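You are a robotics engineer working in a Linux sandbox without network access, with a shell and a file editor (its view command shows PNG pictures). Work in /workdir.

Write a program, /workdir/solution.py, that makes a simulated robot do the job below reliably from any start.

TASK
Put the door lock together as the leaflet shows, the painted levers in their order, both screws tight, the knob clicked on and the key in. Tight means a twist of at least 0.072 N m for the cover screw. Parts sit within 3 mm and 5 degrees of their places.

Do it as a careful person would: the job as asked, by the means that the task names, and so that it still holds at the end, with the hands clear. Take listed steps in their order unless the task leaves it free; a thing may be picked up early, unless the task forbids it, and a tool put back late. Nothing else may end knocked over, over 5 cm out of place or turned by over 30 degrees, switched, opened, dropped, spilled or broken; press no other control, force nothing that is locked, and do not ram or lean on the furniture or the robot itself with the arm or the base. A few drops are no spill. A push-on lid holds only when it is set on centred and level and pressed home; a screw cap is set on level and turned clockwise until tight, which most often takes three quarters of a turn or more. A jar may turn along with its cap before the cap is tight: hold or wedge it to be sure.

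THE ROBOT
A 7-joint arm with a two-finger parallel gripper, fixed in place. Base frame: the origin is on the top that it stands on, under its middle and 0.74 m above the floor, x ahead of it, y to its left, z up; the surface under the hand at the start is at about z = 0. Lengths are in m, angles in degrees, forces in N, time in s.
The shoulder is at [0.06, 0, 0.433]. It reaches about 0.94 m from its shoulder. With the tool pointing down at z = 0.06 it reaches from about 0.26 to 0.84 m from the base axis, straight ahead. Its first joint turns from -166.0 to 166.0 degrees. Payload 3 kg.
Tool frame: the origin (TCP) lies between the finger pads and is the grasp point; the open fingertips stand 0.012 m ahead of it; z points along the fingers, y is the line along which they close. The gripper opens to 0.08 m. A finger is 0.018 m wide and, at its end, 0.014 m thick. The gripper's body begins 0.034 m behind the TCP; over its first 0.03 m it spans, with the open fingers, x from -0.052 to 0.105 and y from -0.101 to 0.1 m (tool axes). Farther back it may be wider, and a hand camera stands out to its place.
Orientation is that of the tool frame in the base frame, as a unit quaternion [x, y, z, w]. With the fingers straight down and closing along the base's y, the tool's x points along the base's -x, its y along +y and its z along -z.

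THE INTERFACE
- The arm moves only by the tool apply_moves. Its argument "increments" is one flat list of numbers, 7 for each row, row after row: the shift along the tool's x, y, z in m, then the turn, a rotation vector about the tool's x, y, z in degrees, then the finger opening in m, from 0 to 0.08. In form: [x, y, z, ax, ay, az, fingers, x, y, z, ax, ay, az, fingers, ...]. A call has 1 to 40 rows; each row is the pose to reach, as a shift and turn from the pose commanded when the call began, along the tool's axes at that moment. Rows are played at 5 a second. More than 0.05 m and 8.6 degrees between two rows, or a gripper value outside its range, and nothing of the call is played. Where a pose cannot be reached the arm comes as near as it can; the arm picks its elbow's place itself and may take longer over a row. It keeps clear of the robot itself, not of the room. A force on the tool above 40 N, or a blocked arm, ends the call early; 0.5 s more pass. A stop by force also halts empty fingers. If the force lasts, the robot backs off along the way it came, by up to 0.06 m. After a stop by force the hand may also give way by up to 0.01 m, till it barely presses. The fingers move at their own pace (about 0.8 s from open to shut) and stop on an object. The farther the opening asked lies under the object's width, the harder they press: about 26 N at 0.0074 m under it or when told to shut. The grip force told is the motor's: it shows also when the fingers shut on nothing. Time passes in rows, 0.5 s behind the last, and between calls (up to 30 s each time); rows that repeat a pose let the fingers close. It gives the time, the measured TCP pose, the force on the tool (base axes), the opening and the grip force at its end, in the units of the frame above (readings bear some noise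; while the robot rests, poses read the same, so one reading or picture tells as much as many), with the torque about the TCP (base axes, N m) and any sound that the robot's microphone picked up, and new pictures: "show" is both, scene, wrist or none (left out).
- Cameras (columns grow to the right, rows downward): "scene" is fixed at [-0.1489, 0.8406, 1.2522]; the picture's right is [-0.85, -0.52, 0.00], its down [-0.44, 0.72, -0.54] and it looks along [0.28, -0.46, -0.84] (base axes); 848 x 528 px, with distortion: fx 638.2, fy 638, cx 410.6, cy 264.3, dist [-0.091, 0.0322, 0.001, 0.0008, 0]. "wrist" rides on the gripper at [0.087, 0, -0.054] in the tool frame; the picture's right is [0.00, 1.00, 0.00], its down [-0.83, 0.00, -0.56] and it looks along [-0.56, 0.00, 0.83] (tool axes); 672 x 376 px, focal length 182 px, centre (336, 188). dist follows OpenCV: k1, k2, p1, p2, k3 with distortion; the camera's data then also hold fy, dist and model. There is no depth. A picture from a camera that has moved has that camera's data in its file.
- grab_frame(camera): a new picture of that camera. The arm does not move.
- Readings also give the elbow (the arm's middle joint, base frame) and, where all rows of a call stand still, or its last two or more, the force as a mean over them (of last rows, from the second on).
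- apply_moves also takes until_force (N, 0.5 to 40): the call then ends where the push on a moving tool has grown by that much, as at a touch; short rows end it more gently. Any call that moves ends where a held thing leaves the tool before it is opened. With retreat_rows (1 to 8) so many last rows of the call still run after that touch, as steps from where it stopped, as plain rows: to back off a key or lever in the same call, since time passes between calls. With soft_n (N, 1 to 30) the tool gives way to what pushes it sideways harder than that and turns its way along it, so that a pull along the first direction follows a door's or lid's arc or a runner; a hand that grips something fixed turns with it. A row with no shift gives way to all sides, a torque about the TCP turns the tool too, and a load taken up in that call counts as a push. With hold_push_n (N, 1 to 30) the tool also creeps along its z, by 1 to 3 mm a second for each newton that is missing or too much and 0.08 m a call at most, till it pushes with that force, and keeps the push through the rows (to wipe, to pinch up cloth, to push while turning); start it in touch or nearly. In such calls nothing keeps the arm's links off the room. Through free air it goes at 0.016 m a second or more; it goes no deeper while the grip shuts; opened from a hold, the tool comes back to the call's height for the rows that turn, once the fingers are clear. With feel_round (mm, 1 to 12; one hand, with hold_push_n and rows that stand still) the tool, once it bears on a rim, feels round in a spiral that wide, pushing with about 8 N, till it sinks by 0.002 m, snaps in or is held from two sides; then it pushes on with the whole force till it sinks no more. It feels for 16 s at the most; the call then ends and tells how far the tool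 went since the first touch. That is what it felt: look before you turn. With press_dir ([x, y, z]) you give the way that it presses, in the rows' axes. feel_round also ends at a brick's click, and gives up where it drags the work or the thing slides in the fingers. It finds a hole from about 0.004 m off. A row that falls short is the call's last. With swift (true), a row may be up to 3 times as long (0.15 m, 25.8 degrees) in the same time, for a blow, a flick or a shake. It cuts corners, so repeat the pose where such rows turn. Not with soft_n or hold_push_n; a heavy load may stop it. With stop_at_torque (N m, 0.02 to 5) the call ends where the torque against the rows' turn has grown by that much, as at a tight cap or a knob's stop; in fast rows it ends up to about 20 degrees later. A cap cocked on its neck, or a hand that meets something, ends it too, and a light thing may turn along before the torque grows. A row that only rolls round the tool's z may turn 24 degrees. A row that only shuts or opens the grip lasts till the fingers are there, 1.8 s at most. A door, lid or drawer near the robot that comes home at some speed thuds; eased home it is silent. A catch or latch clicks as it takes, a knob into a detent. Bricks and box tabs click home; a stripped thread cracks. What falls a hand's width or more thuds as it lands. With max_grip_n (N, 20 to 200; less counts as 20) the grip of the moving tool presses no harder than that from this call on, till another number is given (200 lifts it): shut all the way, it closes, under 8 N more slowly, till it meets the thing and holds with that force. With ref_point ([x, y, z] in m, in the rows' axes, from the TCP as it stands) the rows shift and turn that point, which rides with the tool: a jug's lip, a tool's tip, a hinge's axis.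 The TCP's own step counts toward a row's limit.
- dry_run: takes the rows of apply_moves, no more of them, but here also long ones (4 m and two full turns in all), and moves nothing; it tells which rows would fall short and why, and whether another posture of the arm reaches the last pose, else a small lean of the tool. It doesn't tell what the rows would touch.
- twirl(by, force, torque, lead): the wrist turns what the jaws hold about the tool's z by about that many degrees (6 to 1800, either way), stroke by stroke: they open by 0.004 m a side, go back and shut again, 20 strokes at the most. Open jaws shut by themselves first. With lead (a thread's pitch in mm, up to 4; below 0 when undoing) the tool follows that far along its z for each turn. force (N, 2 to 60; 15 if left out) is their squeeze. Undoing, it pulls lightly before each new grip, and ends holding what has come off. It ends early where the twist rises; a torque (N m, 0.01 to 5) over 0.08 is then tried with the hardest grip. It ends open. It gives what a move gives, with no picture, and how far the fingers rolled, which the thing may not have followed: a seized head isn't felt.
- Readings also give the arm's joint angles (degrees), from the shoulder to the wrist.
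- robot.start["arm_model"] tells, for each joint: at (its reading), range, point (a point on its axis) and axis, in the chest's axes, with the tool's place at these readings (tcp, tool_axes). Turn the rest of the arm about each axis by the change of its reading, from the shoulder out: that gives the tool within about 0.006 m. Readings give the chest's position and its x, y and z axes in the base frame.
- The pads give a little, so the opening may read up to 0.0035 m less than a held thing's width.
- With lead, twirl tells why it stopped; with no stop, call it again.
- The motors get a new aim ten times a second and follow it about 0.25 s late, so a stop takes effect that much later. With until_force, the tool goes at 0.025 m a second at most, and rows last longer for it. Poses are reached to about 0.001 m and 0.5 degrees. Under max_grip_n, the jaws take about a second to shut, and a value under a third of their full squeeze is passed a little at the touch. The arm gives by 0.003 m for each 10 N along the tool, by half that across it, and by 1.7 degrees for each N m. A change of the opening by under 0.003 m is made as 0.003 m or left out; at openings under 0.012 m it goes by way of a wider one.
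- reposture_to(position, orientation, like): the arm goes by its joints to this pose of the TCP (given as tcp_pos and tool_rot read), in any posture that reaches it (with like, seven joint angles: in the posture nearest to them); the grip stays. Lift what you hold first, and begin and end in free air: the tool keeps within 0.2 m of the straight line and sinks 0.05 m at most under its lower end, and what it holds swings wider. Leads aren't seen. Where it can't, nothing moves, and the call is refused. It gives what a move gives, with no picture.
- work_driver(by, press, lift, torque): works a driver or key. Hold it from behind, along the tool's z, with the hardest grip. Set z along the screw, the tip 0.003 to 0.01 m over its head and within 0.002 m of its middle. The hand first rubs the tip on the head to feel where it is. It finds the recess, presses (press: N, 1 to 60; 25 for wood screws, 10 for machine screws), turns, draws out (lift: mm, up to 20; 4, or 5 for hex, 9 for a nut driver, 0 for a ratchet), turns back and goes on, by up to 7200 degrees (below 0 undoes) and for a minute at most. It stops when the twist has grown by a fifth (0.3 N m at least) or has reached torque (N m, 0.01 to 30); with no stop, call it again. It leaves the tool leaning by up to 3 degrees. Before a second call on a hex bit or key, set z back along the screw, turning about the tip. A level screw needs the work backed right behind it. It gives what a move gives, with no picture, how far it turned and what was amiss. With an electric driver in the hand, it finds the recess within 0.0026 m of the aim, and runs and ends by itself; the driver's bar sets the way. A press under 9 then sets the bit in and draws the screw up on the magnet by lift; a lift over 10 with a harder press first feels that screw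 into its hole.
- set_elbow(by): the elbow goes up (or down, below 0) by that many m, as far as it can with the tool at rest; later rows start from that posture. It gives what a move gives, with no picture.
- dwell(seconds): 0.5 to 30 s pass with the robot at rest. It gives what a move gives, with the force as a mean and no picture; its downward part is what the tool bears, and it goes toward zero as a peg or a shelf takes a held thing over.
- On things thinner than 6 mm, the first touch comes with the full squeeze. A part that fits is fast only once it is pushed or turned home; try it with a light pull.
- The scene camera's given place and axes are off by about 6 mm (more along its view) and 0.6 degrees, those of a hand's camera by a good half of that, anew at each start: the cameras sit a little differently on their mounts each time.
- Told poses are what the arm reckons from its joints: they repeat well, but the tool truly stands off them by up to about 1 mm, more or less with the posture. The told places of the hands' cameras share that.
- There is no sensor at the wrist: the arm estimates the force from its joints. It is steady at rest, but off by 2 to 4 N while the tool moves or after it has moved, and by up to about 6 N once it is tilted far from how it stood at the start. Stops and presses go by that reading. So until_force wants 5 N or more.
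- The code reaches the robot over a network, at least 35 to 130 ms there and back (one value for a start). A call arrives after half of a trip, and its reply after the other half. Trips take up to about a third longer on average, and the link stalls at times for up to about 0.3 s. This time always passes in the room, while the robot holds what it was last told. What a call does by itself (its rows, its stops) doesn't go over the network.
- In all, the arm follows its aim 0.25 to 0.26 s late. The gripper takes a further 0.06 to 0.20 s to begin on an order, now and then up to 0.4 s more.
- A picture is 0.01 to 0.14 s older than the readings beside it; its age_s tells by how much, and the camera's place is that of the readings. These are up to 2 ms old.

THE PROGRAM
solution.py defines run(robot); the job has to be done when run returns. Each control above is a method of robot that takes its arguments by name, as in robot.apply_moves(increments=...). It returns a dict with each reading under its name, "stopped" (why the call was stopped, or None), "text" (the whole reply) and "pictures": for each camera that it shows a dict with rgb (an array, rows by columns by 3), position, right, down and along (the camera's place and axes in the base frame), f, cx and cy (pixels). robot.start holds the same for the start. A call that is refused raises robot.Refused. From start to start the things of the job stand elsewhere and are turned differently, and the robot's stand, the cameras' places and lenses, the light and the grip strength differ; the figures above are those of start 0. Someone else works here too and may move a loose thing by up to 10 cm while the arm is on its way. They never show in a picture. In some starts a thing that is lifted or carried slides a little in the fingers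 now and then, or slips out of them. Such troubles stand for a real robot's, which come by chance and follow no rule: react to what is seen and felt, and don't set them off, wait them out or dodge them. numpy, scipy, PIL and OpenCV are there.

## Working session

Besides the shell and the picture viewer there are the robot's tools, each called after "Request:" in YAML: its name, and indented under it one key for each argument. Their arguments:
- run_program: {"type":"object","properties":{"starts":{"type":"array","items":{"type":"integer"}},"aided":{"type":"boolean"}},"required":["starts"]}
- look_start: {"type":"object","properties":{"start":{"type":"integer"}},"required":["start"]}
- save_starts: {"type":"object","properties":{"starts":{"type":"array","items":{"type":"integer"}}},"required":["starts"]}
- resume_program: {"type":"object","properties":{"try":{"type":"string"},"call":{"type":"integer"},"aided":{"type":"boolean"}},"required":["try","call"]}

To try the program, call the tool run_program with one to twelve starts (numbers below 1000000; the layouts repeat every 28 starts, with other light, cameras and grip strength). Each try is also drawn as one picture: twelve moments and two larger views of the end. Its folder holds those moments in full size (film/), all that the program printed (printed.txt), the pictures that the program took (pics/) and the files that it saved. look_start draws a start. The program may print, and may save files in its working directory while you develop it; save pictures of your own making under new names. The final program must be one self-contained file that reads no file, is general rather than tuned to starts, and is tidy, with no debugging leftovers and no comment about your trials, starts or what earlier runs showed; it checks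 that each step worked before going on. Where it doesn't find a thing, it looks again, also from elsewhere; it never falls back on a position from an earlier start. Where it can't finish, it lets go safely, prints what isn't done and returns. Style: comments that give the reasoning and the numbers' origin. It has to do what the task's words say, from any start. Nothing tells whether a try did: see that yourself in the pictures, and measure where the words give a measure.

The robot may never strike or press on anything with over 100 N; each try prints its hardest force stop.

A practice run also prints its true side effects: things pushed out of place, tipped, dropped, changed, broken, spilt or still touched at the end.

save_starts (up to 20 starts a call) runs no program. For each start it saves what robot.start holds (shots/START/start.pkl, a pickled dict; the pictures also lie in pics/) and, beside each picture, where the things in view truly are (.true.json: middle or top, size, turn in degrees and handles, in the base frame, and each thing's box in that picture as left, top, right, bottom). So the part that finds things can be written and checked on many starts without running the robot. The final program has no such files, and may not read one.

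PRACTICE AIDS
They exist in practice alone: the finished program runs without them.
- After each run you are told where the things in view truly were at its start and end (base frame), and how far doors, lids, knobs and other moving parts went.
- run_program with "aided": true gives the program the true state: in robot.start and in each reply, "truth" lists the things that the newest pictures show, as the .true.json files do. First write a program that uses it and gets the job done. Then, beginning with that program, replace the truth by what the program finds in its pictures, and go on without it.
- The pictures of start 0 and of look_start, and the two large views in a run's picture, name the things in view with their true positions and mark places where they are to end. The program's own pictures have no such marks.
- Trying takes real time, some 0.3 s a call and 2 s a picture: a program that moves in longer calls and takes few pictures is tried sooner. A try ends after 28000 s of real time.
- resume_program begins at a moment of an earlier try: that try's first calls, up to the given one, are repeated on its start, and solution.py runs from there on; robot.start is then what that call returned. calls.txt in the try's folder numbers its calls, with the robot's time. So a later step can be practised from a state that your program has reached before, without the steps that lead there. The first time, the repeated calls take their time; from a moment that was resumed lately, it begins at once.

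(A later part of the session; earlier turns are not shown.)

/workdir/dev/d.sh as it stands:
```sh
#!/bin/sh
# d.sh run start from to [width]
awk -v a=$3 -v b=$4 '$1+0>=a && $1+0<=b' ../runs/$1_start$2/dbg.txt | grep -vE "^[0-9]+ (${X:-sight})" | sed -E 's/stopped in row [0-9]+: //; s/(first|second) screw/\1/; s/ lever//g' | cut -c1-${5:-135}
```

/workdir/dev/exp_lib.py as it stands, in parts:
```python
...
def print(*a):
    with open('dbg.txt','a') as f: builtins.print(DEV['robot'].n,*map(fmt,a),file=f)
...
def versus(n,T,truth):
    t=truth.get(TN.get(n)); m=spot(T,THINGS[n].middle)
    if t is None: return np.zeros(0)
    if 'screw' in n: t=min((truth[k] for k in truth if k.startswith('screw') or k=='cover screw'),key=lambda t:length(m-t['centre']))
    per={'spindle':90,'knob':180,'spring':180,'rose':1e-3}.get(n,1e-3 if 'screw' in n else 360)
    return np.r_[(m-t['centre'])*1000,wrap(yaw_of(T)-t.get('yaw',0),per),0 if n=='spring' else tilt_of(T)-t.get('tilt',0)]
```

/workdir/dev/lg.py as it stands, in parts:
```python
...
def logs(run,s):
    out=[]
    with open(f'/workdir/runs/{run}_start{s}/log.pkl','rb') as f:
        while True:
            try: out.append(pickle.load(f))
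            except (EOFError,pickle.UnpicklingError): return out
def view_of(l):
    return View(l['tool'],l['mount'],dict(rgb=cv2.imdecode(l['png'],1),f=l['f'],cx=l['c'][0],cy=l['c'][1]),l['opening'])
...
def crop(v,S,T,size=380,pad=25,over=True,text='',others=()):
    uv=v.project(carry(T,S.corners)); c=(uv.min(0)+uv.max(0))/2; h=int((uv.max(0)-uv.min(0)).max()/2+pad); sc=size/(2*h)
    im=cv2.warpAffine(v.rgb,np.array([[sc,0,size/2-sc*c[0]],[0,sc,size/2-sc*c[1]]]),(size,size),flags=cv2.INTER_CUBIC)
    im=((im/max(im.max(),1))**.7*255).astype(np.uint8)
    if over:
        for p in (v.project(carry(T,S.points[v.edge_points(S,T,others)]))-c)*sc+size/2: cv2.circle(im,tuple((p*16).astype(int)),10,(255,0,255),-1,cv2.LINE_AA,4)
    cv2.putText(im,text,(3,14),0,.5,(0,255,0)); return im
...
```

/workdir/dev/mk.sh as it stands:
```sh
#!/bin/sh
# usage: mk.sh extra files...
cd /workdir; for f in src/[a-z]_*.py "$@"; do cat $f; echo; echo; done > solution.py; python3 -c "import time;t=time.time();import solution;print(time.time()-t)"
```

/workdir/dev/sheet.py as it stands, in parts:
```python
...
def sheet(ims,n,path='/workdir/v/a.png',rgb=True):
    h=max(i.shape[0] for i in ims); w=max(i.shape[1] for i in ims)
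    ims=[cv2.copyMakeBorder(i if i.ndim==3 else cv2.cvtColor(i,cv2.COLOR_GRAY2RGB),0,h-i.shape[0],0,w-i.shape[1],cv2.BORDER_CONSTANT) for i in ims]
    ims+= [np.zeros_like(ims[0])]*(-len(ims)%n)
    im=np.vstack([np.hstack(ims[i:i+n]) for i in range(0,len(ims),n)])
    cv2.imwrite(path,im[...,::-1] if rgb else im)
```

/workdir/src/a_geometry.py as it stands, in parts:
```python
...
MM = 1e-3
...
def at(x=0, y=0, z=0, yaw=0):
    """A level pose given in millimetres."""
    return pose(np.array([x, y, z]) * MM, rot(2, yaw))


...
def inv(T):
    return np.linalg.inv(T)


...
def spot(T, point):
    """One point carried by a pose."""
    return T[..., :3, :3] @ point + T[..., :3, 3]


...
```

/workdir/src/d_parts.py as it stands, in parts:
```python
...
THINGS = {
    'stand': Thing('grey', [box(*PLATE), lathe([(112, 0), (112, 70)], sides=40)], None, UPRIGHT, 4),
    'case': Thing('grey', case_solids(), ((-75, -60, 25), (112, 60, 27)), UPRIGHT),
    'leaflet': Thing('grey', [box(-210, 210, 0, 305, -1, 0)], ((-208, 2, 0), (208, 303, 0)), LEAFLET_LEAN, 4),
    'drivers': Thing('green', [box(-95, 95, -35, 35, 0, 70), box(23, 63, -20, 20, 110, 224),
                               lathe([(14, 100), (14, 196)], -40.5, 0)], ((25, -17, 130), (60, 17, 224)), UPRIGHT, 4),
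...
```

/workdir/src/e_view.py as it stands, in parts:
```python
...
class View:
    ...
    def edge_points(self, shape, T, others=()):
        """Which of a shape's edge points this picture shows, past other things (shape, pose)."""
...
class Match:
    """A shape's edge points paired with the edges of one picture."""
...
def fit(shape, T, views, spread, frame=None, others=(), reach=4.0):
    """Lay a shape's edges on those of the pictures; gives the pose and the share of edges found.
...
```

```bash
cd /workdir; ls runs | grep 022; for d in runs/022_start*; do echo == $d; grep -E '^[0-9]+ ([a-z ]+: |GAVE|The |Stopped)' $d/dbg.txt | cut -c1-130; done; cat dev/wz.py
```

```text
022_start102
022_start104
022_start107
022_start109
022_start111
022_start87
022_start88
022_start90
022_start92
022_start93
022_start98
== runs/022_start102
214 red lever: the fingers met something beside the yellow lever.
243 red lever: the fingers met something beside the yellow lever.
313 red lever: the fingers did not shut on the yellow lever.
450 blue lever: the arm would come too near its own body.
472 blue lever: the arm would come too near its own body.
479 blue lever: the hand cannot get at the blue lever.
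500 blue lever: the arm would come too near its own body.
501 GAVE UP blue lever no way on with the blue lever
589 orange lever: the arm would come too near its own body.
602 orange lever: the arm would come too near its own body.
616 orange lever: the arm would come too near its own body.
626 orange lever: the arm would come too near its own body.
627 GAVE UP orange lever no way on with the orange lever
817 latch bolt: the latch bolt would not go into its seat.
935 orange lever: the arm would come too near its own body.
954 orange lever: the arm would come too near its own body.
970 orange lever: the arm would come too near its own body.
985 orange lever: the arm would come too near its own body.
986 GAVE UP orange lever no way on with the orange lever
1166 second screw: the second screw did not come tight.
1177 second screw: the second screw did not come tight.
1188 second screw: the second screw did not come tight.
1189 GAVE UP second screw no way on with the second screw
1390 The lock is put together.
== runs/022_start104
147 follower: the fingers met something beside the follower.
165 follower: the fingers met something beside the follower.
182 follower: the fingers met something beside the follower.
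203 follower: the fingers met something beside the follower.
206 GAVE UP follower no way on with the follower
262 red lever: the fingers met something beside the red lever.
278 red lever: the fingers met something beside the red lever.
297 red lever: the fingers met something beside the red lever.
386 blue lever: the fingers met something beside the blue lever.
405 blue lever: the fingers met something beside the blue lever.
486 blue lever: the blue lever would not go into its seat.
513 blue lever: the fingers met something beside the blue lever.
516 GAVE UP blue lever no way on with the blue lever
535 yellow lever: the fingers met something beside the yellow lever.
659 orange lever: the fingers met something beside the orange lever.
751 spring: the hand cannot get at the spring.
877 spring: the hand cannot get at the spring.
882 spring: the hand cannot get at the spring.
911 spring: the hand cannot get at the spring.
912 GAVE UP spring no way on with the spring
926 latch bolt: the fingers met something beside the latch bolt.
943 latch bolt: the fingers met something beside the latch bolt.
957 latch bolt: the latch bolt is no longer where it was.
973 latch bolt: the fingers met something beside the latch bolt.
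976 GAVE UP latch bolt no way on with the latch bolt
1014 follower: the fingers met something beside the follower.
1037 follower: the fingers met something beside the follower.
1055 follower: the fingers met something beside the follower.
1075 follower: the fingers met something beside the follower.
1078 GAVE UP follower no way on with the follower
1098 orange lever: the fingers met something beside the orange lever.
1137 orange lever: the fingers did not shut on the orange lever.
1148 orange lever: the hand cannot get at the orange lever.
1166 orange lever: the fingers met something beside the orange lever.
1169 GAVE UP orange lever no way on with the orange lever
1210 spring: the camera cannot be brought to see the place.
1211 spring: the camera cannot be brought to see the place.
1212 spring: the camera cannot be brought to see the place.
1213 spring: the camera cannot be brought to see the place.
1214 GAVE UP spring no way on with the spring
1271 latch bolt: the latch bolt is no longer where it was.
1291 latch bolt: the fingers did not shut on the latch bolt.
1394 cover: the fingers met something beside the cover.
1430 cover: the fingers met something beside the keep.
1535 first screw: the fingers met something beside the first screw.
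1670 second screw: the fingers did not shut on the second screw.
1694 second screw: the fingers met something beside the second screw.
1718 second screw: the fingers did not shut on the second screw.
1742 second screw: the fingers did not shut on the second screw.
1745 GAVE UP second screw no way on with the second screw
1761 first screw: the first screw did not come tight.
1772 first screw: the first screw did not come tight.
1783 first screw: the first screw did not come tight.
1784 GAVE UP first screw no way on with the first screw
1795 second screw: the second screw did not come tight.
== runs/022_start107
306 blue lever: the fingers met something beside the blue lever.
329 blue lever: the fingers met something beside the blue lever.
547 spring: the spring is no longer where it was.
562 spring: the hand cannot get at the spring.
580 spring: the hand cannot get at the spring.
587 spring: the hand cannot get at the spring.
588 GAVE UP spring no way on with the spring
647 spring: the hand cannot get at the spring.
657 spring: the hand cannot get at the spring.
671 spring: the hand cannot get at the spring.
683 spring: the hand cannot get at the spring.
684 GAVE UP spring no way on with the spring
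816 first screw: the first screw did not come tight.
828 first screw: the first screw did not come tight.
839 first screw: the first screw did not come tight.
840 GAVE UP first screw no way on with the first screw
1011 key: the key would not go into its seat.
1130 key: the key would not go into its seat.
1175 key: the hand did not arrive (stopped in row 4: the force on the tool passed its limit at 47 N (the readings are from after t
== runs/022_start109
158 follower: the hand did not arrive (stopped in row 2: the held thing left the tool; the commanded pose is now the measured one)
821 first screw: the first screw cannot be set down as it is held.
1129 knob: the part slipped out of the fingers.
1145 knob: the fingers met something beside the knob.
1167 knob: the fingers did not shut on the knob.
1176 knob: the hand cannot get at the knob.
1177 GAVE UP knob no way on with the knob
1184 The lock is put together.
== runs/022_start111
198 deadbolt: the deadbolt cannot be set down as it is held.
423 green lever: the part slipped out of the fingers.
926 second screw: the second screw did not come tight.
941 second screw: the second screw did not come tight.
952 second screw: the second screw did not come tight.
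953 GAVE UP second screw no way on with the second screw
1020 key: the part slipped out of the fingers.
1028 key: the hand cannot get at the key.
1044 key: the hand cannot get at the key.
1055 key: the hand cannot get at the key.
1056 GAVE UP key no way on with the key
1215 key: the hand cannot get at the key.
1225 key: the hand cannot get at the key.
1232 key: the hand cannot get at the key.
1241 key: the hand cannot get at the key.
1242 GAVE UP key no way on with the key
1243 The lock is put together.
== runs/022_start87
188 deadbolt: the part slipped out of the fingers.
1055 second screw: the second screw did not come tight.
1274 The lock is put together.
== runs/022_start88
482 latch bolt: the fingers did not shut on the latch bolt.
544 latch bolt: the part slipped out of the fingers.
770 first screw: the first screw did not come tight.
781 first screw: the first screw did not come tight.
792 first screw: the first screw did not come tight.
793 GAVE UP first screw no way on with the first screw
828 keep: the part slipped out of the fingers.
1048 rose: the rose is no longer where it was.
1057 rose: the hand cannot get at the rose.
1064 rose: the hand cannot get at the rose.
1071 rose: the hand cannot get at the rose.
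1072 GAVE UP rose no way on with the rose
1127 The lock is put together.
== runs/022_start90
756 cover: the cover is no longer where it was.
933 first screw: the first screw did not come tight.
944 first screw: the first screw did not come tight.
955 first screw: the first screw did not come tight.
956 GAVE UP first screw no way on with the first screw
1192 The lock is put together.
== runs/022_start92
203 deadbolt: the part slipped out of the fingers.
225 deadbolt: the part slipped out of the fingers.
1189 knob: the knob would not go into its seat.
1244 The lock is put together.
== runs/022_start93
184 deadbolt: the deadbolt cannot be set down as it is held.
384 blue lever: the part slipped out of the fingers.
613 spring: the spring is no longer where it was.
850 cover: the cover would not go into its seat.
1079 first screw: the part slipped out of the fingers.
1101 first screw: the fingers did not shut on the first screw.
1123 first screw: the fingers did not shut on the first screw.
1137 first screw: the hand cannot get at the first screw.
1138 GAVE UP first screw no way on with the first screw
1187 first screw: the first screw did not come tight.
1198 first screw: the first screw did not come tight.
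1209 first screw: the first screw did not come tight.
1210 GAVE UP first screw no way on with the first screw
1408 rose: the part slipped out of the fingers.
== runs/022_start98
279 blue lever: the fingers met something beside the blue lever.
292 blue lever: the hand cannot get at the blue lever.
301 blue lever: the hand cannot get at the blue lever.
327 blue lever: the fingers did not shut on the blue lever.
330 GAVE UP blue lever no way on with the blue lever
352 yellow lever: the fingers met something beside the yellow lever.
564 spring: the fingers met something beside the spring.
974 second screw: the second screw would not go into its seat.
998 second screw: the fingers met something beside the second screw.
1143 second screw: the fingers met something beside the second screw.
1220 second screw: the second screw would not go into its seat.
1231 GAVE UP second screw no way on with the second screw
1254 second screw: the second screw did not come tight.
1265 second screw: the second screw did not come tight.
1276 second screw: the second screw did not come tight.
1277 GAVE UP second screw no way on with the second screw
1332 key: the fingers met something beside the key.
1652 rose: the rose would not go into its seat.
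import re,glob,sys
from collections import defaultdict
O=defaultdict(list); N=0
for d in sorted(glob.glob(f'/workdir/runs/{sys.argv[1]}_start*')):
    s=d.split('start')[1]; prev=0
    for l in open(d+'/dbg.txt'):
        m=re.match(r'(\d+) held .* vs \[(.*)\]',l)
        if m: prev=float(m[2].split()[2]) if m[2] else 0
        m=re.match(r'(\d+) watch ([a-z ]+) ([\d.]+) ([\d.]+) \[(.*)\] vs \[(.+)\]',l)
        if not m: continue
        x=[float(v) for v in m[5].split()]; v=[float(v) for v in m[6].split()]
        if max(map(abs,v[:3]))>20: prev-=0; continue
        N+=1; jump=m[3]!=m[4]; e=f'{s}:{m[1]} {m[2][:4]} {m[3]}>{m[4]} z{x[2]} a{x[4]} e{v[2]}'
        if jump: O['false' if abs(v[2])>abs(prev)+1.5 else 'true' if abs(x[2])>1.5 else 'small'].append(e)
        elif abs(v[2])>2.5 and abs(prev)<2: O['missed'].append(e)
        prev=v[2]
print(N)
for k in O: print(k,len(O[k]),'; '.join(O[k]).replace('0.','.'))
```

```bash
cd /workdir; grep -h twirl runs/022_start{87,88,90,92,109,111}/trace.txt | sed -E "s/\{'by.*\} -> //; s/F=.* w=/w=/" | cut -c1-250; grep -h twirl runs/022_start{87,92}/dbg.txt | cut -c1-220; grep -h FITTED runs/022_start87/dbg.txt | cut -c1-100
```

```text
1038 57.7s twirl t=1717.9 p=[0.3329, 0.0463, 0.0607] w=0.015 q=[31, 33, -5, 149, 125, 3, 53]  
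1039 105.7s twirl t=1777.9 p=[0.3327, 0.046, 0.0605] w=0.015 q=[14, 35, 3, 141, 156, -5, 104]  
1040 73.4s twirl t=1822.9 p=[0.3328, 0.0462, 0.0611] w=0.0157 q=[52, 35, -22, 153, 113, 13, -6] the twist at the wrist rose to the torque asked for 
1051 64.2s twirl t=1897.5 p=[0.3303, -0.076, 0.0606] w=0.015 q=[-8, 34, 2, 143, 144, -3, 107]  
1052 23.4s twirl t=1915.8 p=[0.3305, -0.0749, 0.0602] w=0.015 q=[1, 33, -1, 147, 126, 1, 91] the force on the tool passed its limit at 40 N (the readings are from after the stop); the commanded pose is now the measured one 
1063 82.3s twirl t=1996.8 p=[0.331, -0.0772, 0.0622] w=0.0144 q=[-7, 34, 3, 144, 140, -3, 104]  
1064 84.4s twirl t=2056.8 p=[0.3287, -0.075, 0.062] w=0.0147 q=[-10, 34, 3, 143, 147, -4, 116]  
1065 77.5s twirl t=2120.3 p=[0.3304, -0.0754, 0.0612] w=0.0147 q=[39, 38, -31, 154, 110, 19, -79]  
1066 39.4s twirl t=2146.1 p=[0.3311, -0.0756, 0.061] w=0.0144 q=[9, 33, -7, 150, 116, 4, 34] the twist at the wrist rose to the torque asked for 
767 4.2s twirl t=1197.6 p=[0.3355, 0.3505, 0.0721] w=0.0 q=[49, 33, 1, 142, -9, 5, -122] the force on the tool passed its limit at 40 N (the readings are from after the stop); the commanded pose is now the measured one 
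778 6.7s twirl t=1210.7 p=[0.3327, 0.3478, 0.0658] w=0.0 q=[49, 34, 1, 142, -11, 4, -120] the jaws are shut, and hold nothing 
789 4.6s twirl t=1224.2 p=[0.3332, 0.348, 0.0656] w=0.0 q=[50, 34, 1, 142, -5, 4, -109] the jaws are shut, and hold nothing 
801 60.9s twirl t=1298.9 p=[0.3311, 0.2255, 0.0634] w=0.0153 q=[39, 31, 7, 155, 29, -8, 48]  
802 85.8s twirl t=1360.6 p=[0.3313, 0.2256, 0.0612] w=0.0143 q=[55, 33, -1, 147, 75, 1, 102]  
803 50.4s twirl t=1394.3 p=[0.3311, 0.2251, 0.0611] w=0.0148 q=[39, 32, -2, 156, -10, -8, -24] the twist at the wrist rose to the torque asked for 
930 6.2s twirl t=1503.7 p=[0.3338, 0.4463, 0.0654] w=0.0 q=[57, 39, 1, 127, -2, 14, -60] the jaws are shut, and hold nothing 
941 4.1s twirl t=1517.3 p=[0.3337, 0.4463, 0.0649] w=0.0 q=[57, 39, 1, 127, -4, 14, -59] the jaws are shut, and hold nothing 
952 3.1s twirl t=1531.3 p=[0.334, 0.4464, 0.0651] w=0.0 q=[57, 39, 1, 127, -3, 14, -60] the jaws are shut, and hold nothing 
964 66.2s twirl t=1605.6 p=[0.3311, 0.3241, 0.0628] w=0.0152 q=[64, 34, -6, 142, 43, 6, 63]  
965 78.8s twirl t=1665.8 p=[0.3311, 0.3242, 0.0616] w=0.0144 q=[72, 36, -12, 140, 55, 9, 106]  
966 34.9s twirl t=1689.3 p=[0.3313, 0.3246, 0.0608] w=0.0144 q=[56, 34, -1, 144, 23, 2, 43] the twist at the wrist rose to the torque asked for 
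905 70.9s twirl t=1460.0 p=[0.3326, -0.2533, 0.062] w=0.015 q=[-9, 36, -19, 144, 78, 12, 99]  
906 112.3s twirl t=1527.0 p=[0.333, -0.2535, 0.0606] w=0.015 q=[-14, 35, -14, 145, 74, 9, 64]  
907 124.4s twirl t=1586.0 p=[0.3327, -0.2539, 0.061] w=0.0156 q=[-37, 32, 3, 150, 40, -2, 1]  
908 41.3s twirl t=1617.9 p=[0.3325, -0.2534, 0.0613] w=0.0147 q=[-41, 32, 3, 152, 20, -4, -26] the twist at the wrist rose to the torque asked for 
918 74.1s twirl t=1689.1 p=[0.3307, -0.3754, 0.0633] w=0.0144 q=[-19, 41, -25, 132, 60, 20, 70]  
919 93.0s twirl t=1757.9 p=[0.3305, -0.3753, 0.0614] w=0.0147 q=[-20, 41, -25, 132, 61, 19, 69]  
920 54.1s twirl t=1789.8 p=[0.3306, -0.3751, 0.0612] w=0.0144 q=[-33, 38, -14, 134, 46, 13, 14] the twist at the wrist rose to the torque asked for 
924 66.7s twirl t=1500.1 p=[0.3326, 0.4468, 0.0615] w=0.0151 q=[59, 40, 0, 127, -1, 13, 1]  
925 91.9s twirl t=1559.0 p=[0.3336, 0.4476, 0.0602] w=0.0151 q=[50, 40, 6, 126, -18, 13, 6]  
926 52.8s twirl t=1585.1 p=[0.3322, 0.4469, 0.0602] w=0.0151 q=[60, 40, -1, 127, 4, 12, 46] the twist at the wrist rose to the torque asked for 
936 72.3s twirl t=1656.2 p=[0.3311, 0.3255, 0.0618] w=0.0148 q=[72, 36, -12, 140, 57, 9, 113]  
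937 70.1s twirl t=1701.5 p=[0.3307, 0.3248, 0.0599] w=0.0148 q=[48, 34, 1, 145, -2, 2, 11] the twist at the wrist rose to the torque asked for 
906 64.4s twirl t=1480.4 p=[0.3333, 0.2467, 0.0619] w=0.015 q=[57, 33, -2, 146, 68, 2, 78]  
907 103.6s twirl t=1548.5 p=[0.3333, 0.2468, 0.06] w=0.015 q=[44, 32, 6, 151, 38, -4, 40]  
908 41.4s twirl t=1561.3 p=[0.3333, 0.247, 0.0602] w=0.015 q=[50, 33, 3, 148, 56, -1, 66] the twist at the wrist rose to the torque asked for 
919 67.2s twirl t=1635.4 p=[0.3311, 0.1246, 0.0633] w=0.0154 q=[27, 36, 6, 138, 150, -8, 108]  
920 79.2s twirl t=1694.3 p=[0.331, 0.1251, 0.062] w=0.0143 q=[28, 36, 5, 137, 152, -9, 108]  
921 98.6s twirl t=1754.7 p=[0.3309, 0.1251, 0.0619] w=0.0145 q=[29, 36, 4, 137, 152, -8, 111]  
922 77.2s twirl t=1814.9 p=[0.3307, 0.1252, 0.0619] w=0.0145 q=[31, 36, 2, 137, 156, -8, 109]  
923 86.3s twirl t=1878.5 p=[0.3298, 0.1246, 0.0616] w=0.0145 q=[32, 36, 1, 137, 159, -8, 107]  
938 2.0s twirl t=1901.5 p=[0.3307, 0.1243, 0.0641] w=0.0 q=[19, 34, -7, 144, -123, -4, 31] the jaws are shut, and hold nothing 
949 2.7s twirl t=1914.9 p=[0.3305, 0.1249, 0.0648] w=0.0 q=[18, 34, -6, 144, -124, -4, 32] the jaws are shut, and hold nothing 
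1038 twirl first screw None 1080.0 4.0
1039 twirl first screw None 990.0 4.2
1040 twirl first screw the twist at the wrist rose to the torque asked for 260.0 3.6
1051 twirl second screw None 1080.0 3.8
1052 twirl second screw the force on the tool passed its limit at 40 N (the readings are from after the stop); the commanded pose is now the measured one 190.0 4.2
1063 twirl second screw None 758.0 2.6
1064 twirl second screw None 740.0 2.8
1065 twirl second screw None 409.0 3.6
1066 twirl second screw the twist at the wrist rose to the torque asked for 130.0 3.8
905 twirl first screw None 980.0 3.3
906 twirl first screw None 659.0 4.7
907 twirl first screw None 411.0 4.3
908 twirl first screw the twist at the wrist rose to the torque asked for 132.0 4.0
918 twirl second screw None 1080.0 1.4
919 twirl second screw None 1080.0 3.3
920 twirl second screw the twist at the wrist rose to the torque asked for 99.0 3.5
167 FITTED follower t=527 cpu=55 sim=303 mem=264
261 FITTED deadbolt t=732 cpu=67 sim=445 mem=264
298 FITTED red lever t=815 cpu=70 sim=498 mem=264
336 FITTED blue lever t=900 cpu=74 sim=552 mem=264
375 FITTED yellow lever t=983 cpu=77 sim=604 mem=264
414 FITTED green lever t=1078 cpu=80 sim=655 mem=264
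456 FITTED orange lever t=1166 cpu=83 sim=711 mem=264
501 FITTED snib t=1256 cpu=86 sim=780 mem=264
539 FITTED spring t=1329 cpu=89 sim=831 mem=264
578 FITTED latch bolt t=1413 cpu=91 sim=886 mem=264
658 FITTED cover t=1574 cpu=98 sim=1005 mem=264
707 FITTED first screw t=1669 cpu=100 sim=1078 mem=264
1031 FITTED second screw t=2357 cpu=156 sim=1650 mem=368
1108 FITTED keep t=3096 cpu=160 sim=2207 mem=368
1147 FITTED key t=3193 cpu=162 sim=2263 mem=368
1189 FITTED spindle t=3278 cpu=164 sim=2324 mem=368
1230 FITTED rose t=3363 cpu=166 sim=2383 mem=368
1268 FITTED knob t=3426 cpu=168 sim=2435 mem=368
```

```bash
cd /workdir; cat src/g_search.py; sed -n 128,199p src/c_shapes.py; cat dev/lg.py
```

```text
# ----------------------------------------------------------------------------
# Searching pictures for a thing whose pose is not known
# ----------------------------------------------------------------------------

COLOURS = ('grey', 'brass', 'red', 'blue', 'yellow', 'green', 'orange', 'wood', 'striped')

# Drawings, lettering and coils look like small parts, so all edges within these outlines are left out.
PATTERNED = {'leaflet': grid(np.linspace(-216, 216, 20), np.linspace(-6, 311, 15), [0]) * MM,
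           'cover': grid([-56, -21], [-53, -42], [2.5]) * MM, 'spring': 1.08 * THINGS['spring'].corners}


def hues(rgb):
    """log(red / green) and log(green / blue): the same in light and shade."""
    logs = np.log(cv2.GaussianBlur(rgb.astype(np.float32), (0, 0), 0.7) + 10)
    return logs[..., :2] - logs[..., 1:]


def stripes(rgb):
    """How strongly light and dark alternate all over a patch of 5 x 5 pixels, as on a spring's coils."""
    light, patch = np.log(rgb.sum(-1, dtype=np.float32) + 60), np.ones((5, 5))
    ripple = cv2.morphologyEx(light, cv2.MORPH_CLOSE, patch) - cv2.morphologyEx(light, cv2.MORPH_OPEN, patch)
    return cv2.morphologyEx(ripple, cv2.MORPH_OPEN, patch)


def bench_hue(views):
    """The hue of the wooden bench. Colours are told against it, which takes out the camera's cast."""
    found = np.concatenate([hues(view.rgb)[view.clear][::20] for view in views])
    return np.median(found[np.abs(found.sum(1) - 0.6) < 0.3], 0)


class Evidence:
    """A picture's colour classes, and its sharp edges as far as no known thing accounts for them."""

    def __init__(self, view, wood):
        self.view = view
        a, b = np.moveaxis(hues(view.rgb) - wood, -1, 0)
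        glare = (view.smooth[..., 0] > 240) & (view.smooth[..., 1] > 228)
        grey = (a + b < -0.22) & (a > -0.6) & (b > -0.62)
        classes = (grey, (b > 0.21) & (np.abs(a) < 0.35) | glare, (a > 0.33) & (b < 0.08), (a < -0.42) & (b < -0.58),
                   (b > 0.35) & (a < 0.1) & (a > -0.35), (a < -0.55) & (b > -0.3), (a > 0.1) & (b > 0.13), ~grey,
                   stripes(view.rgb) > 0.12)
        self.colours = sum(found.ravel().astype(np.uint16) << bit for bit, found in enumerate(classes))

        # An edge's direction is kept as a complex number of twice its angle,
        # so that clutter, which runs every way, adds up to nothing.
        image = cv2.GaussianBlur(view.rgb.astype(np.float32), (0, 0), 0.6)
        slopes = cv2.Sobel(image, -1, 1, 0, scale=1 / 8) + 1j * cv2.Sobel(image, -1, 0, 1, scale=1 / 8)
        doubled = (slopes * slopes).sum(-1) + 1e-6
        strength, across = np.sqrt(np.abs(doubled)), np.sqrt(doubled / np.abs(doubled))
        pixels, step = np.stack(np.indices(strength.shape)[::-1], -1), np.stack([across.real, across.imag], -1)
        ridge = (strength >= sample(strength, pixels + step)) & (strength > sample(strength, pixels - step))
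        plain = ridge * view.clear * np.clip((strength / (length(image) + 60) - 0.018) / 0.03, 0, 1)
        self.pixels = np.flatnonzero(plain)
        self.edges = (plain * across * across).ravel()[self.pixels].astype(np.complex64)
        self.owners, self.unrest = {}, None

    def forget(self, name):
        if self.owners.pop(name, np.False_).any():
            self.unrest = None

    def explain(self, name, T, others):
        """Put the edges along a thing's own down to that thing."""
        thing, drawn = THINGS[name], np.zeros(self.view.clear.shape, np.uint8)
        if self.view.shows(self.view.project(carry(T, thing.points[::7]))).any():
            shown = self.view.edge_points(thing, T, others)
            ends = thing.points[shown, None] + thing.steps[shown, None] * np.array([[-0.5], [0.5]])
            cv2.polylines(drawn, self.view.project(carry(T, ends)).round().astype(np.int32), False, 1, 3)
        if name in PATTERNED:
            rim = carry(T, PATTERNED[name])
            rim = rim[carry(inv(self.view.T), rim)[:, 2] > 0.02]
            if len(rim):
                cv2.fillConvexPoly(drawn, cv2.convexHull(self.view.project(rim).astype(np.int32)), 1)
        if drawn.any():
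            self.owners[name], self.unrest = drawn.ravel()[self.pixels] > 0, None

    def busy(self, least):
        """The pixels next to open edges of that strength."""
        if self.unrest is None:
            self.unrest = (100 * np.abs(self.open_edges(2))).astype(np.uint8)
        return self.unrest >= 100 * least

    def open_edges(self, blur):
        free = ~np.any([np.zeros(len(self.pixels), bool), *self.owners.values()], 0)
        image = np.zeros(self.view.clear.shape + (2,), np.float32)
        image.view(np.complex64).ravel()[self.pixels[free]] = self.edges[free] * (2.5 * blur)
        return cv2.GaussianBlur(image, (0, 0), blur).view(np.complex64).ravel()

    def index(self, x, y, z):
        """Pixel numbers for camera coordinates, and whether the picture shows them."""
        (rows, columns), scale = self.view.clear.shape, self.view.f / np.maximum(z, 1e-3)
        u = np.clip(x * scale + columns / 2, 0, columns - 1).astype(np.int32)
        pixels = np.clip(y * scale + rows / 2, 0, rows - 1).astype(np.int32) * columns + u
        return pixels, self.view.clear.ravel()[pixels]

    def has(self, colour, pixels):
        return (self.colours[pixels] >> COLOURS.index(colour)) & 1


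class Search:
    """Poses are drawn at random through pixels of the thing's colour; the best are then varied and sifted."""

    def __init__(self, bench, name):
        self.thing, self.evidence, self.rng = THINGS[name], bench.evidence, bench.rng
        self.others, self.blocks = bench.others(name), bench.blocks(name) + STAND
        # Key and spindle stand in holes of the pin block, which its outline leaves out.
        self.solids = bench.blocks(name, 'pin block') + STAND

    def view_weights(self, points):
        """How much each picture counts for a point: the five nearest that show it."""
        weights = np.zeros((len(self.evidence), len(points)), np.float32)
        for weight, picture in zip(weights, self.evidence):
            view = picture.view
            shown = np.flatnonzero(view.shows(view.project(points)))
            weight[shown] = ~shadowed(view.eye, points[shown], self.blocks) / length(points[shown] - view.eye)
        weights[weights < np.sort(weights, 0)[-5:][0]] = 0
        return weights / (weights.sum(0) + 1)

    def sight_lines(self, area):
        """Rays through pixels of the right colour next to open edges."""
        lines = []
        height = min((self.thing.rests[0] @ self.thing.tops[2].mean(0))[2], 0.02 if self.thing.loose else 1)
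        for picture in self.evidence:
            view = picture.view
            pixels = np.flatnonzero(picture.busy(0.12))
            pixels = self.rng.permutation(pixels[picture.has(self.thing.colour, pixels) > 0])[:len(pixels) // 3 + 300]
            v, u = np.divmod(pixels, view.clear.shape[1])
            rays = np.c_[(np.c_[u, v] - view.centre) / view.f, np.ones(len(u))] @ view.T[:3, :3].T
            rays = rays[unit(rays)[:, 2] < -0.25]
            rays /= -rays[:, 2:]
            ends = view.eye + rays * (view.eye[2] - height)
            inside = gap(ends[:, None], 0, [area]) < 0
            rays, ends = rays[inside], ends[inside]
            lines.append(np.c_[np.tile(view.eye, (len(rays), 1)), rays, ends])
        # Busy spots are thinned out, so that they do not crowd out a small part.
        lines = np.concatenate(lines)
        _, cell, crowd = np.unique(np.floor(lines[:, 6:8] / 0.01) @ [1, 1000], return_inverse=True, return_counts=True)
        return lines[self.rng.random(len(lines)) < 25 / crowd[cell], :6]

    def guesses(self, lines, count):
        """Poses that put a point of the thing on a sight line: flat on the bench, or raised and free to tilt."""
        thing, rng = self.thing, self.rng
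        lines, rest = lines[rng.integers(len(lines), size=count)], rng.integers(len(thing.rests), size=count)
        free = thing.loose & (rng.random(count) < 0.6)
        R = rot(2, rng.uniform(0, 360, count)) @ thing.rests[rest]
        anchors = np.einsum('nij,nj->ni', R, thing.swatches(thing.rests, 48)[rest, rng.integers(48, size=count)])
        height = anchors[:, 2] - thing.foot(pose(R=thing.rests))[rest] + free * rng.triangular(0, 12, 62, count) * MM
        points = lines[:, :3] + lines[:, 3:] * (lines[:, 2] - height)[:, None]
        return pose(points - anchors, R), points, free

    def scores(self, poses, weights, samples, swatches, blur):
        """Agreement in edges (up to about 1) plus agreement in colour (up to 0.5)."""
        thing, total = self.thing, np.zeros(len(poses))
        points, steps, left, right, sharp = (a[:samples].T.astype(np.float32) for a in thing.samples)
        tops = thing.swatches(poses, swatches).transpose(0, 2, 1).astype(np.float32)
        for weight, picture in zip(weights, self.evidence):
            seen = np.flatnonzero(weight)
            edges = picture.open_edges(blur) if len(seen) else None
            for some in (seen[start:start + 1000] for start in range(0, len(seen), 1000)):
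                local = (inv(picture.view.T) @ poses[some]).astype(np.float32)
                R, shift = local[:, :3, :3].transpose(1, 0, 2), local[:, :3, 3:].transpose(1, 0, 2)
                eyes = -(R * shift).sum(0)
                a, b = eyes @ left > (points * left).sum(0), eyes @ right > (points * right).sum(0)
                (x, y, z), (dx, dy, dz) = R @ points + shift, R @ steps
                pixels, shown = picture.index(x, y, z)
                due = (a != b) | a & (sharp > 0)
                du, dv, edge = dx * z - x * dz, dy * z - y * dz, edges[pixels]
                agree = (edge.real * (dv * dv - du * du) - 2 * edge.imag * du * dv) / (du * du + dv * dv + 1e-9)
                shown &= due
                score = (np.clip(agree, -0.3, 1) * shown).sum(1) / (0.6 * shown.sum(1) + 0.4 * due.sum(1) + 2)
                pixels, shown = picture.index(*((local[:, :3, :3] @ tops[some]).transpose(1, 0, 2) + shift))
                score += 0.5 * (picture.has(thing.colour, pixels) * shown).sum(1) / (0.6 * shown.sum(1) + 0.4 * swatches)
                total[some] += weight[some] * score
        return total

    def oddness(self, poses):
        """A deduction for poses that sink into something, float, or are not the right way up."""
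        thing = self.thing
        if not thing.loose:
            return np.zeros(len(poses))
        sunk = gap(carry(poses, thing.inner[:12])[..., None, :], 0, self.solids, 0.0) < -1.5 * MM
        floating = gap(carry(poses, thing.samples[0][:120]), 0, self.blocks, 15 * MM)
        floating = np.minimum(floating, thing.foot(poses))
        return (0.5 * sunk.mean(1) + 0.02 * np.maximum(floating / MM - 2.5, 0)
                + 0.05 * np.minimum(tilt_of(poses) / 60, 1) * (thing.spins != 0))

    def varied(self, poses, free, size):
        """The poses, each moved by about so many mm; now and then turned half round, as parts look alike that way."""
        thing, count = self.thing, len(poses)
        half = (thing.high - thing.low) / 2 / MM
        motion = self.rng.normal(size=(count, 6)) * size * self.rng.uniform(0.2, 1, (count, 1))
        motion[:, 3:] = np.degrees(motion[:, 3:] / np.sqrt(half @ half - half * half + 25))
        motion *= self.rng.random((count, 6)) < 0.7
        spin = np.degrees(motion[:, 2] * MM / thing.radius) * ~free + 180 * (self.rng.random(count) < 0.06)
        motion[~free, 2:] = 0
        flipped = thing.loose & (self.rng.random(count) < 0.1)
        motion[flipped, 3:] = 180 * np.eye(3)[self.rng.integers(3, size=flipped.sum())]
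        poses = pose(spot(poses, thing.middle) + motion[:, :3] * MM,
                     rot(2, spin) @ poses[:, :3, :3] @ turn(motion[:, 3:])) @ pose(-thing.middle)
        foot = thing.foot(poses)
        poses[:, 2, 3] -= np.where(free, np.minimum(foot, 0), foot)
        return poses

    def distinct(self, poses, scores, count):
        """The best poses, leaving out those that nearly repeat a better one."""
        order = np.argsort(-scores)[:count * 8]
        marks = carry(poses[order], self.thing.samples[0][:6])
        kept, open_ = [], np.ones(len(order), bool)
        while open_.any() and len(kept) < count:
            kept.append(open_.argmax())
            open_ &= length(marks - marks[kept[-1]]).mean(1) > 2 * MM + 0.08 * self.thing.radius
        return order[kept]

    def votes(self, points, weights):
        """For each point, how well the pictures agree on the thing's colour and an open edge there."""
        votes = np.full(len(points), 1e-3)
        for weight, picture in zip(weights, self.evidence):
            if weight.any():
                pixels = picture.index(*carry(inv(picture.view.T), points).T)[0]
                votes += weight * picture.has(self.thing.colour, pixels) * picture.busy(0.08)[pixels]
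        return votes ** 3

    def sites(self, area, count):
        """Small areas round the spots where most is left unexplained."""
        lines, found = self.sight_lines(area), []
        if len(lines):
            points = self.guesses(lines, 20000)[1]
            votes = self.votes(points, self.view_weights(points))
            points = self.rng.choice(points, 1000, p=votes / votes.sum())
            apart = length(points[:, None] - points)
            crowd = (apart < 15 * MM).sum(1)
            while crowd.any() and len(found) < count:
                found.append(around(points[crowd.argmax()], 50))
                crowd = crowd * (apart[crowd.argmax()] > 50 * MM)
        return found

    def run(self, area):
        """Likely poses within an area, the best first."""
        lines, count = self.sight_lines(area), 30000 if area.half[0] > 0.15 else 10000
        if not len(lines):
            return []
        poses, points, free = self.guesses(lines, count)
        weights = self.view_weights(points)
        votes = self.votes(points, weights)
        kept = self.rng.choice(count, count // 2, p=votes / votes.sum())
        poses = pose(points[kept], rot(2, self.rng.uniform(0, 360, len(kept)))) @ pose(-points[kept]) @ poses[kept]
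        weights, free = weights[:, kept], free[kept]
        size = 2 + 0.15 * self.thing.radius / MM
        blur = float(np.clip(size / 5, 1.2, 3.5))
        scores = self.scores(poses, weights, 48, 16, blur)
        kept = np.argsort(-scores)[:1200]
        poses, weights, free = poses[kept], weights[:, kept], free[kept]
        scores = scores[kept] - 0.4 * self.oddness(poses)
        for step, keep in enumerate((250, 180, 120, 80, 55, 40, 28, 20, 14, 10, 8, 8)):
            kept, brood = self.distinct(poses, scores, keep), 8 + 2 * step
            poses, weights, free = poses[kept], weights[:, kept], free[kept]
            if step in (3, 7):
                weights = self.view_weights(carry(poses, self.thing.swatches(poses, 6)).reshape(-1, 3))
                weights = weights.reshape(len(weights), -1, 6).sum(-1)
                weights[weights < np.sort(weights, 0)[-5:][0]] = 0
                weights /= np.maximum(weights.sum(0), 3)
            family = np.repeat(np.arange(len(poses)), brood)
            young = self.varied(poses[family], free[family], max(size * 0.76 ** step, 0.8))
            young[::brood] = poses
            scores = self.scores(young, weights[:, family], 70 + 20 * step, 24 + 2 * step, max(blur * 0.88 ** step, 1))
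            best = scores.reshape(-1, brood).argmax(1) + np.arange(len(poses)) * brood
            poses, scores = young[best], scores[best] - self.oddness(young[best]) * min(0.4 + 0.15 * step, 1)
        return [poses[i] for i in self.distinct(poses, scores, 4)]

    def settled(self, T):
        """A small part set on what is under it: the pictures tell its height to a few mm only."""
        heights = np.arange(6, -4.1, -0.25)
        touching = gap(carry(raised(T, heights), self.thing.corners), 0, self.blocks) < 0.1 * MM
        return raised(T, heights[touching.argmax()]) if touching.argmax() else None

    def judge(self, T):
        """Fit a pose finely; gives its merit (about 1 if it is right, under 0.7 if not) and the pose."""
        thing = self.thing
        weights = self.view_weights(carry(T, thing.swatches(T, 8))).sum(1)
        weights[weights < np.sort(weights)[-5:][0]] = 0
        views = [picture.view for picture, weight in zip(self.evidence, weights) if weight]
        spread = [3, 3, 3, 6, 6, 6] if thing.loose else [5, 5, 0.5, 0.1, 0.1, 3]
        T, found = fit(thing, T, views, spread, others=self.others, reach=3)
        rest = self.settled(thing.levelled(T)) if thing.radius < 19 * MM else None
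        if rest is not None:
            rest, rest_found = fit(thing, rest, views, [3, 3, 0.01, 0.01, 0.01, 3], others=self.others, reach=3)
            T, found = (rest, rest_found) if rest_found > 0.7 * found else (T, found)
        score = self.scores(T[None], weights[:, None] / max(weights.sum(), 1e-6), 300, 48, 1)[0]
        return (0.6 if len(views) > 1 else 0.3) * (score + found) - self.oddness(T[None])[0], T
class Thing(Shape):
    """A shape with what the search needs: its colour, points that have it, and the ways it can lie.

    A fixture has a stance. A round thing spins about one axis; twins are the turns that leave a thing alike.
    """

    def __init__(self, colour, solids, coloured=None, stance=None, spacing=1.5, spins=None, twins=(np.eye(3),), coils=()):
        super().__init__(solids, spacing)
        rng = np.random.default_rng(0)
        inner = rng.uniform(self.low, self.high, (1500, 3))
        self.inner = inner[self.holds(inner)]
        self.colour, self.centre, self.loose, self.spins = colour, self.inner.mean(0), stance is None, spins
        self.twins = pose(self.middle, np.array(twins)) @ pose(-self.middle)
        self.rests = self.stable_rests(rng) if self.loose else np.array([stance])
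        self.surface = self.scatter(np.ones(len(self.normals)), 600, np.random.default_rng(0))
        self.tops = np.array([self.top(side, rng) if coloured is None else rng.uniform(*coloured, (48, 3)) * MM
                              for side in SIDES])

        # Edge points for the search, those first that show from most sides.
        looks = Shape([*solids, *coils], spacing) if coils else self
        shown = np.where(looks.sharp, 1, 0.3) * (0.3 if self.loose else 1e-6)
        for eye in rot(2, np.arange(10, 360, 45)) @ np.array([0.15, 0, 0.25]) + self.middle:
            shown[looks.visible(eye)] += 1
        order = np.argsort(rng.exponential(size=len(shown)) / (shown * length(looks.steps)))
        self.samples = [a[order] for a in (looks.points, unit(looks.steps), looks.left, looks.right, looks.sharp)]

    def scatter(self, weights, count, rng):
        """Random points on the faces, with their normals."""
        a, b, c = self.triangles.transpose(1, 0, 2)
        area = length(np.cross(b - a, c - a)) * weights
        chosen = rng.choice(len(area), count, p=area / area.sum())
        points = np.einsum('ni,nij->nj', rng.dirichlet([1, 1, 1], count), self.triangles[chosen])
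        good = self.holds(points - 0.3 * MM * self.normals[chosen])
        return points[good], self.normals[chosen[good]]

    def top(self, side, rng):
        """Points on the faces that look up when that side is up."""
        points, _ = self.scatter(self.normals @ side > 0.6, 200, rng)
        return np.resize(points[~self.hides(side + 0.01, points)], (48, 3))

    def swatches(self, T, count):
        """Points to read the colour at. Upright faces of metal mirror the bench, so they lie on top."""
        return self.tops[(T[..., 2, :3] @ SIDES.T).argmax(-1), :count]

    def stable_rests(self, rng):
        """Upright for one half; for the other, on faces of the hull that the centre of mass lies over."""
        hull = ConvexHull(self.corners)
        normals, offsets = hull.equations[:, :3], hull.equations[:, 3]
        feet = self.centre - normals * (normals @ self.centre + offsets)[:, None]
        a, b, c = self.corners[hull.simplices].transpose(1, 0, 2)
        chance = length(np.cross(b - a, c - a)) * ((feet @ normals.T + offsets).max(1) < 0.01 * MM)
        return np.array([np.eye(3)] * 24 + [Rotation.align_vectors(-Z, normal)[0].as_matrix()
                                            for normal in rng.choice(normals, 24, p=chance / chance.sum())])

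    def poise(self, R):
        """Height of the centre of mass over the lowest corner. A thing that is let go tips the way that lowers it."""
        return (R[..., 2, :3] @ (self.centre - self.corners).T).max(-1)

    def upright_twin(self, T):
        """Of the poses that look the same, the most upright one; a round thing gets its y axis level."""
        twins = T @ (self.twins if self.spins is None else pose(R=rot(self.spins, np.arange(360))))
        return twins[(tilt_of(twins).round(1) + np.abs(twins[:, 2, 1]) * (self.spins is not None)).argmin()]

    def levelled(self, T):
        """The pose without a tilt that is too small for the pictures to tell."""
        if tilt_of(T) > (13 if self.radius < 10 * MM else np.degrees(1.3 * MM / self.radius)):
            return T
        return pose(spot(T, self.middle), rot(2, yaw_of(T))) @ pose(-self.middle)

    def foot(self, T):
        """Height of the lowest corner."""
        return (T[..., 2, :3] @ self.corners.T).min(-1) + T[..., 2, 3]
from sv import *
def logs(run,s):
    out=[]
    with open(f'/workdir/runs/{run}_start{s}/log.pkl','rb') as f:
        while True:
            try: out.append(pickle.load(f))
            except (EOFError,pickle.UnpicklingError): return out
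def view_of(l):
    return View(l['tool'],l['mount'],dict(rgb=cv2.imdecode(l['png'],1),f=l['f'],cx=l['c'][0],cy=l['c'][1]),l['opening'])
def look_at(L,n): return [l for l in L if l['tag']=='look' and l['n']<=n][-1]
def est_at(L,n): return [l for l in L if l['tag']!='look' and l['n']<=n][-1]
def crop(v,S,T,size=380,pad=25,over=True,text='',others=()):
    uv=v.project(carry(T,S.corners)); c=(uv.min(0)+uv.max(0))/2; h=int((uv.max(0)-uv.min(0)).max()/2+pad); sc=size/(2*h)
    im=cv2.warpAffine(v.rgb,np.array([[sc,0,size/2-sc*c[0]],[0,sc,size/2-sc*c[1]]]),(size,size),flags=cv2.INTER_CUBIC)
    im=((im/max(im.max(),1))**.7*255).astype(np.uint8)
    if over:
        for p in (v.project(carry(T,S.points[v.edge_points(S,T,others)]))-c)*sc+size/2: cv2.circle(im,tuple((p*16).astype(int)),10,(255,0,255),-1,cv2.LINE_AA,4)
    cv2.putText(im,text,(3,14),0,.5,(0,255,0)); return im
if __name__=='__main__':
    ims=[]; run=sys.argv[1]
    for a in sys.argv[2:]:
        s,ns=a.split(':'); L=logs(run,s)
        for n in ns.split(','):
            over=not n.endswith('-'); n=int(n.rstrip('-')); e=est_at(L,n); ims.append(crop(view_of(look_at(L,n)),THINGS[e['name']],e['T'],over=over,text=f"{s}:{n} {e['tag']}"))
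    sheet(ims,4)
```

```bash
cd /workdir/dev; X='sight|watch' ./d.sh 022 107 850 1015 150 | grep -v "peck" | head -40; cat sv.py | head -30
```

```text
850 twirl second None 1080.0 4.6
851 twirl second the twist at the wrist rose to the torque asked for 216.0 4.5
864 inspect keep 4 1.26 vs [0.2 1.7 -0.2 179.8 0]
864 plan keep 9.92 30.8 44.8 [] True [0 0 29 0 0 -90]
869 standoff keep 0.84 vs [0.2 1 -0.2 179.8 0]
871 down keep [0.3 -0.4 -0.3 0.2 0.2 -0.1] 0 False
873 shut keep 30.6 30.8 43.1
873 held keep 0.87 vs [0.2 0.4 -0.2 180 0]
932 check keep 0.44 0.4 [-0.8 0.3 0 0.3 0 0] vs [2 1.5 -13.5 180 -4.7]
932 FITTED keep t=2529 cpu=124 sim=1783 mem=286
938 inspect key 3 0.86 vs [-0.6 2.5 -0.7 0.2 0.2]
938 plan key 2.51 4.4 18.4 [] True [0 0 62 0 0 90]
943 standoff key 0.57 vs [-0.2 2.5 -0.7 0.5 0.2]
945 down key [0.7 -1.4 0.5 0 0.3 0.2] 0 False
947 shut key 4.9 4.4 43.4
947 held key 0.55 vs [0.3 0.6 -0.7 0.5 0.2]
1011 key: the key would not go into its seat.
from ld import *
_p=print; exec(open('/workdir/dev/exp_lib.py').read()); print=_p; trace=lambda *a:None; Arm.look=_look; import ld; ld.trace=trace
class FakeArm(Arm):
    def __init__(s,m): s.mount=m; s.rng=np.random.default_rng(0); s.q=np.array([0,0,0,130,0,50,-40.]); s.T=tool_pose(s.q); s.refused=[]
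def load(s):
    L=pickle.load(open(sorted(glob.glob(f'/workdir/runs/01[57]_start{s}/log.pkl'))[-1],'rb'))
    b=Bench(FakeArm(L['mount'])); b.poses.update(L['poses']); b.guesses.update(b.poses)
    V={k:[View(l['tool'],L['mount'],l['picture'],l['opening']) for l in L[k]] for k in ('ring','case','survey')}
    b.wood=bench_hue(V['ring']); return b,V,L['truth']
STARTS=(3,4,5,7,8,9,18,20,21)
```

```bash
cd /workdir/dev; ./mk.sh; cat > kp.py <<'E'
from lg import *
import re
ims=[]
for s in (87,88,90,92,93,98,102,107,109,111):
    L=logs('022',s)
    for e in [l for l in L if l['tag']=='inspect' and l['name']=='keep']:
        k=int(re.search(r'^%d inspect keep (\d+)'%e['n'],open(f'/workdir/runs/022_start{s}/dbg.txt').read(),re.M)[1])
        ls=[l for l in L if l['tag']=='look' and l['n']<=e['n']][-k:]; V=[view_of(l) for l in ls]; th=THINGS['keep']; T=e['T']
        oth=[(THINGS[n],P) for n,P in ls[-1]['poses'].items() if n!='keep']
        err=versus('keep',T,ls[-1]['truth'])
        if abs(err[3])>90: T=T@at(yaw=180)
        o=[]
        for G in (T,T@at(yaw=180)):
            G,f=fit(th,G,V,[1,1,.1,.1,.1,1],None,oth,2); M=[Match(v,th,G,v.edge_points(th,G,oth),1.2) for v in V]
            o+=[round(f,2),int(sum(m.support.sum() for m in M)),int(sum(m.extent.sum() for m in M))]
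        print(s,e['n'],o,[np.round(spot(inv(T),v.eye)/MM).astype(int).tolist() for v in V])
        if s==107: ims+=[crop(v,th,T,over=False) for v in V]+[crop(v,th,T,others=oth) for v in V]
sheet(ims,4)
E
timeout -s INT 300 python3 kp.py
```

```text
1.5067493915557861
87 1076 [np.float64(0.89), 870, 972, np.float64(0.77), 735, 948] [[-30, -140, 170], [-64, 41, 155], [122, 32, 202]]
88 815 [np.float64(0.83), 694, 836, np.float64(0.77), 625, 807] [[-84, 161, 204], [93, -24, 211], [-123, -60, 158]]
88 835 [np.float64(0.7), 641, 908, np.float64(0.45), 569, 1270] [[173, 96, -63], [188, -8, 76], [187, -106, -115]]
88 867 [np.float64(0.73), 976, 1334, np.float64(0.46), 632, 1369] [[78, 50, -149], [-125, -20, -165], [37, -112, -144]]
88 914 [np.float64(0.77), 434, 562, np.float64(0.71), 396, 555] [[-37, 108, 244], [-86, -73, 279], [94, 38, 298]]
90 649 [np.float64(0.87), 767, 883, np.float64(0.77), 690, 893] [[76, -11, 158], [-74, -55, 166], [-7, 107, 177]]
90 978 [np.float64(0.85), 732, 860, np.float64(0.76), 665, 868] [[-33, -87, 158], [98, 12, 168], [-12, 72, 160]]
92 936 [np.float64(0.82), 851, 1034, np.float64(0.76), 809, 1059] [[-92, -87, 169], [93, -108, 157], [16, 74, 158]]
92 960 [np.float64(0.86), 895, 1038, np.float64(0.81), 829, 1022] [[-73, -125, 166], [64, 38, 156], [-80, 50, 151]]
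93 1234 [np.float64(0.89), 764, 854, np.float64(0.82), 720, 876] [[92, -125, 212], [90, 110, 201], [-97, 24, 162]]
98 1288 [np.float64(0.58), 702, 1207, np.float64(0.54), 635, 1188] [[140, 98, 216], [-77, 45, 169], [51, -71, 179], [-43, 216, 197]]
102 1201 [np.float64(0.79), 840, 1062, np.float64(0.74), 757, 1019] [[-118, -22, 162], [49, 27, 163], [-28, -158, 184]]
107 864 [np.float64(0.82), 937, 1138, np.float64(0.83), 933, 1120] [[-82, -64, 159], [29, 82, 195], [88, -124, 212], [-157, 154, 176]]
109 702 [np.float64(0.79), 828, 1051, np.float64(0.77), 772, 1000] [[51, 109, 202], [-101, -90, 170], [-86, 51, 153]]
109 950 [np.float64(0.87), 725, 829, np.float64(0.78), 672, 859] [[105, 52, 154], [34, -68, 162], [-57, 55, 178]]
111 963 [np.float64(0.86), 766, 886, np.float64(0.82), 723, 877] [[80, 74, 176], [-104, -55, 158], [8, -192, 199]]
```

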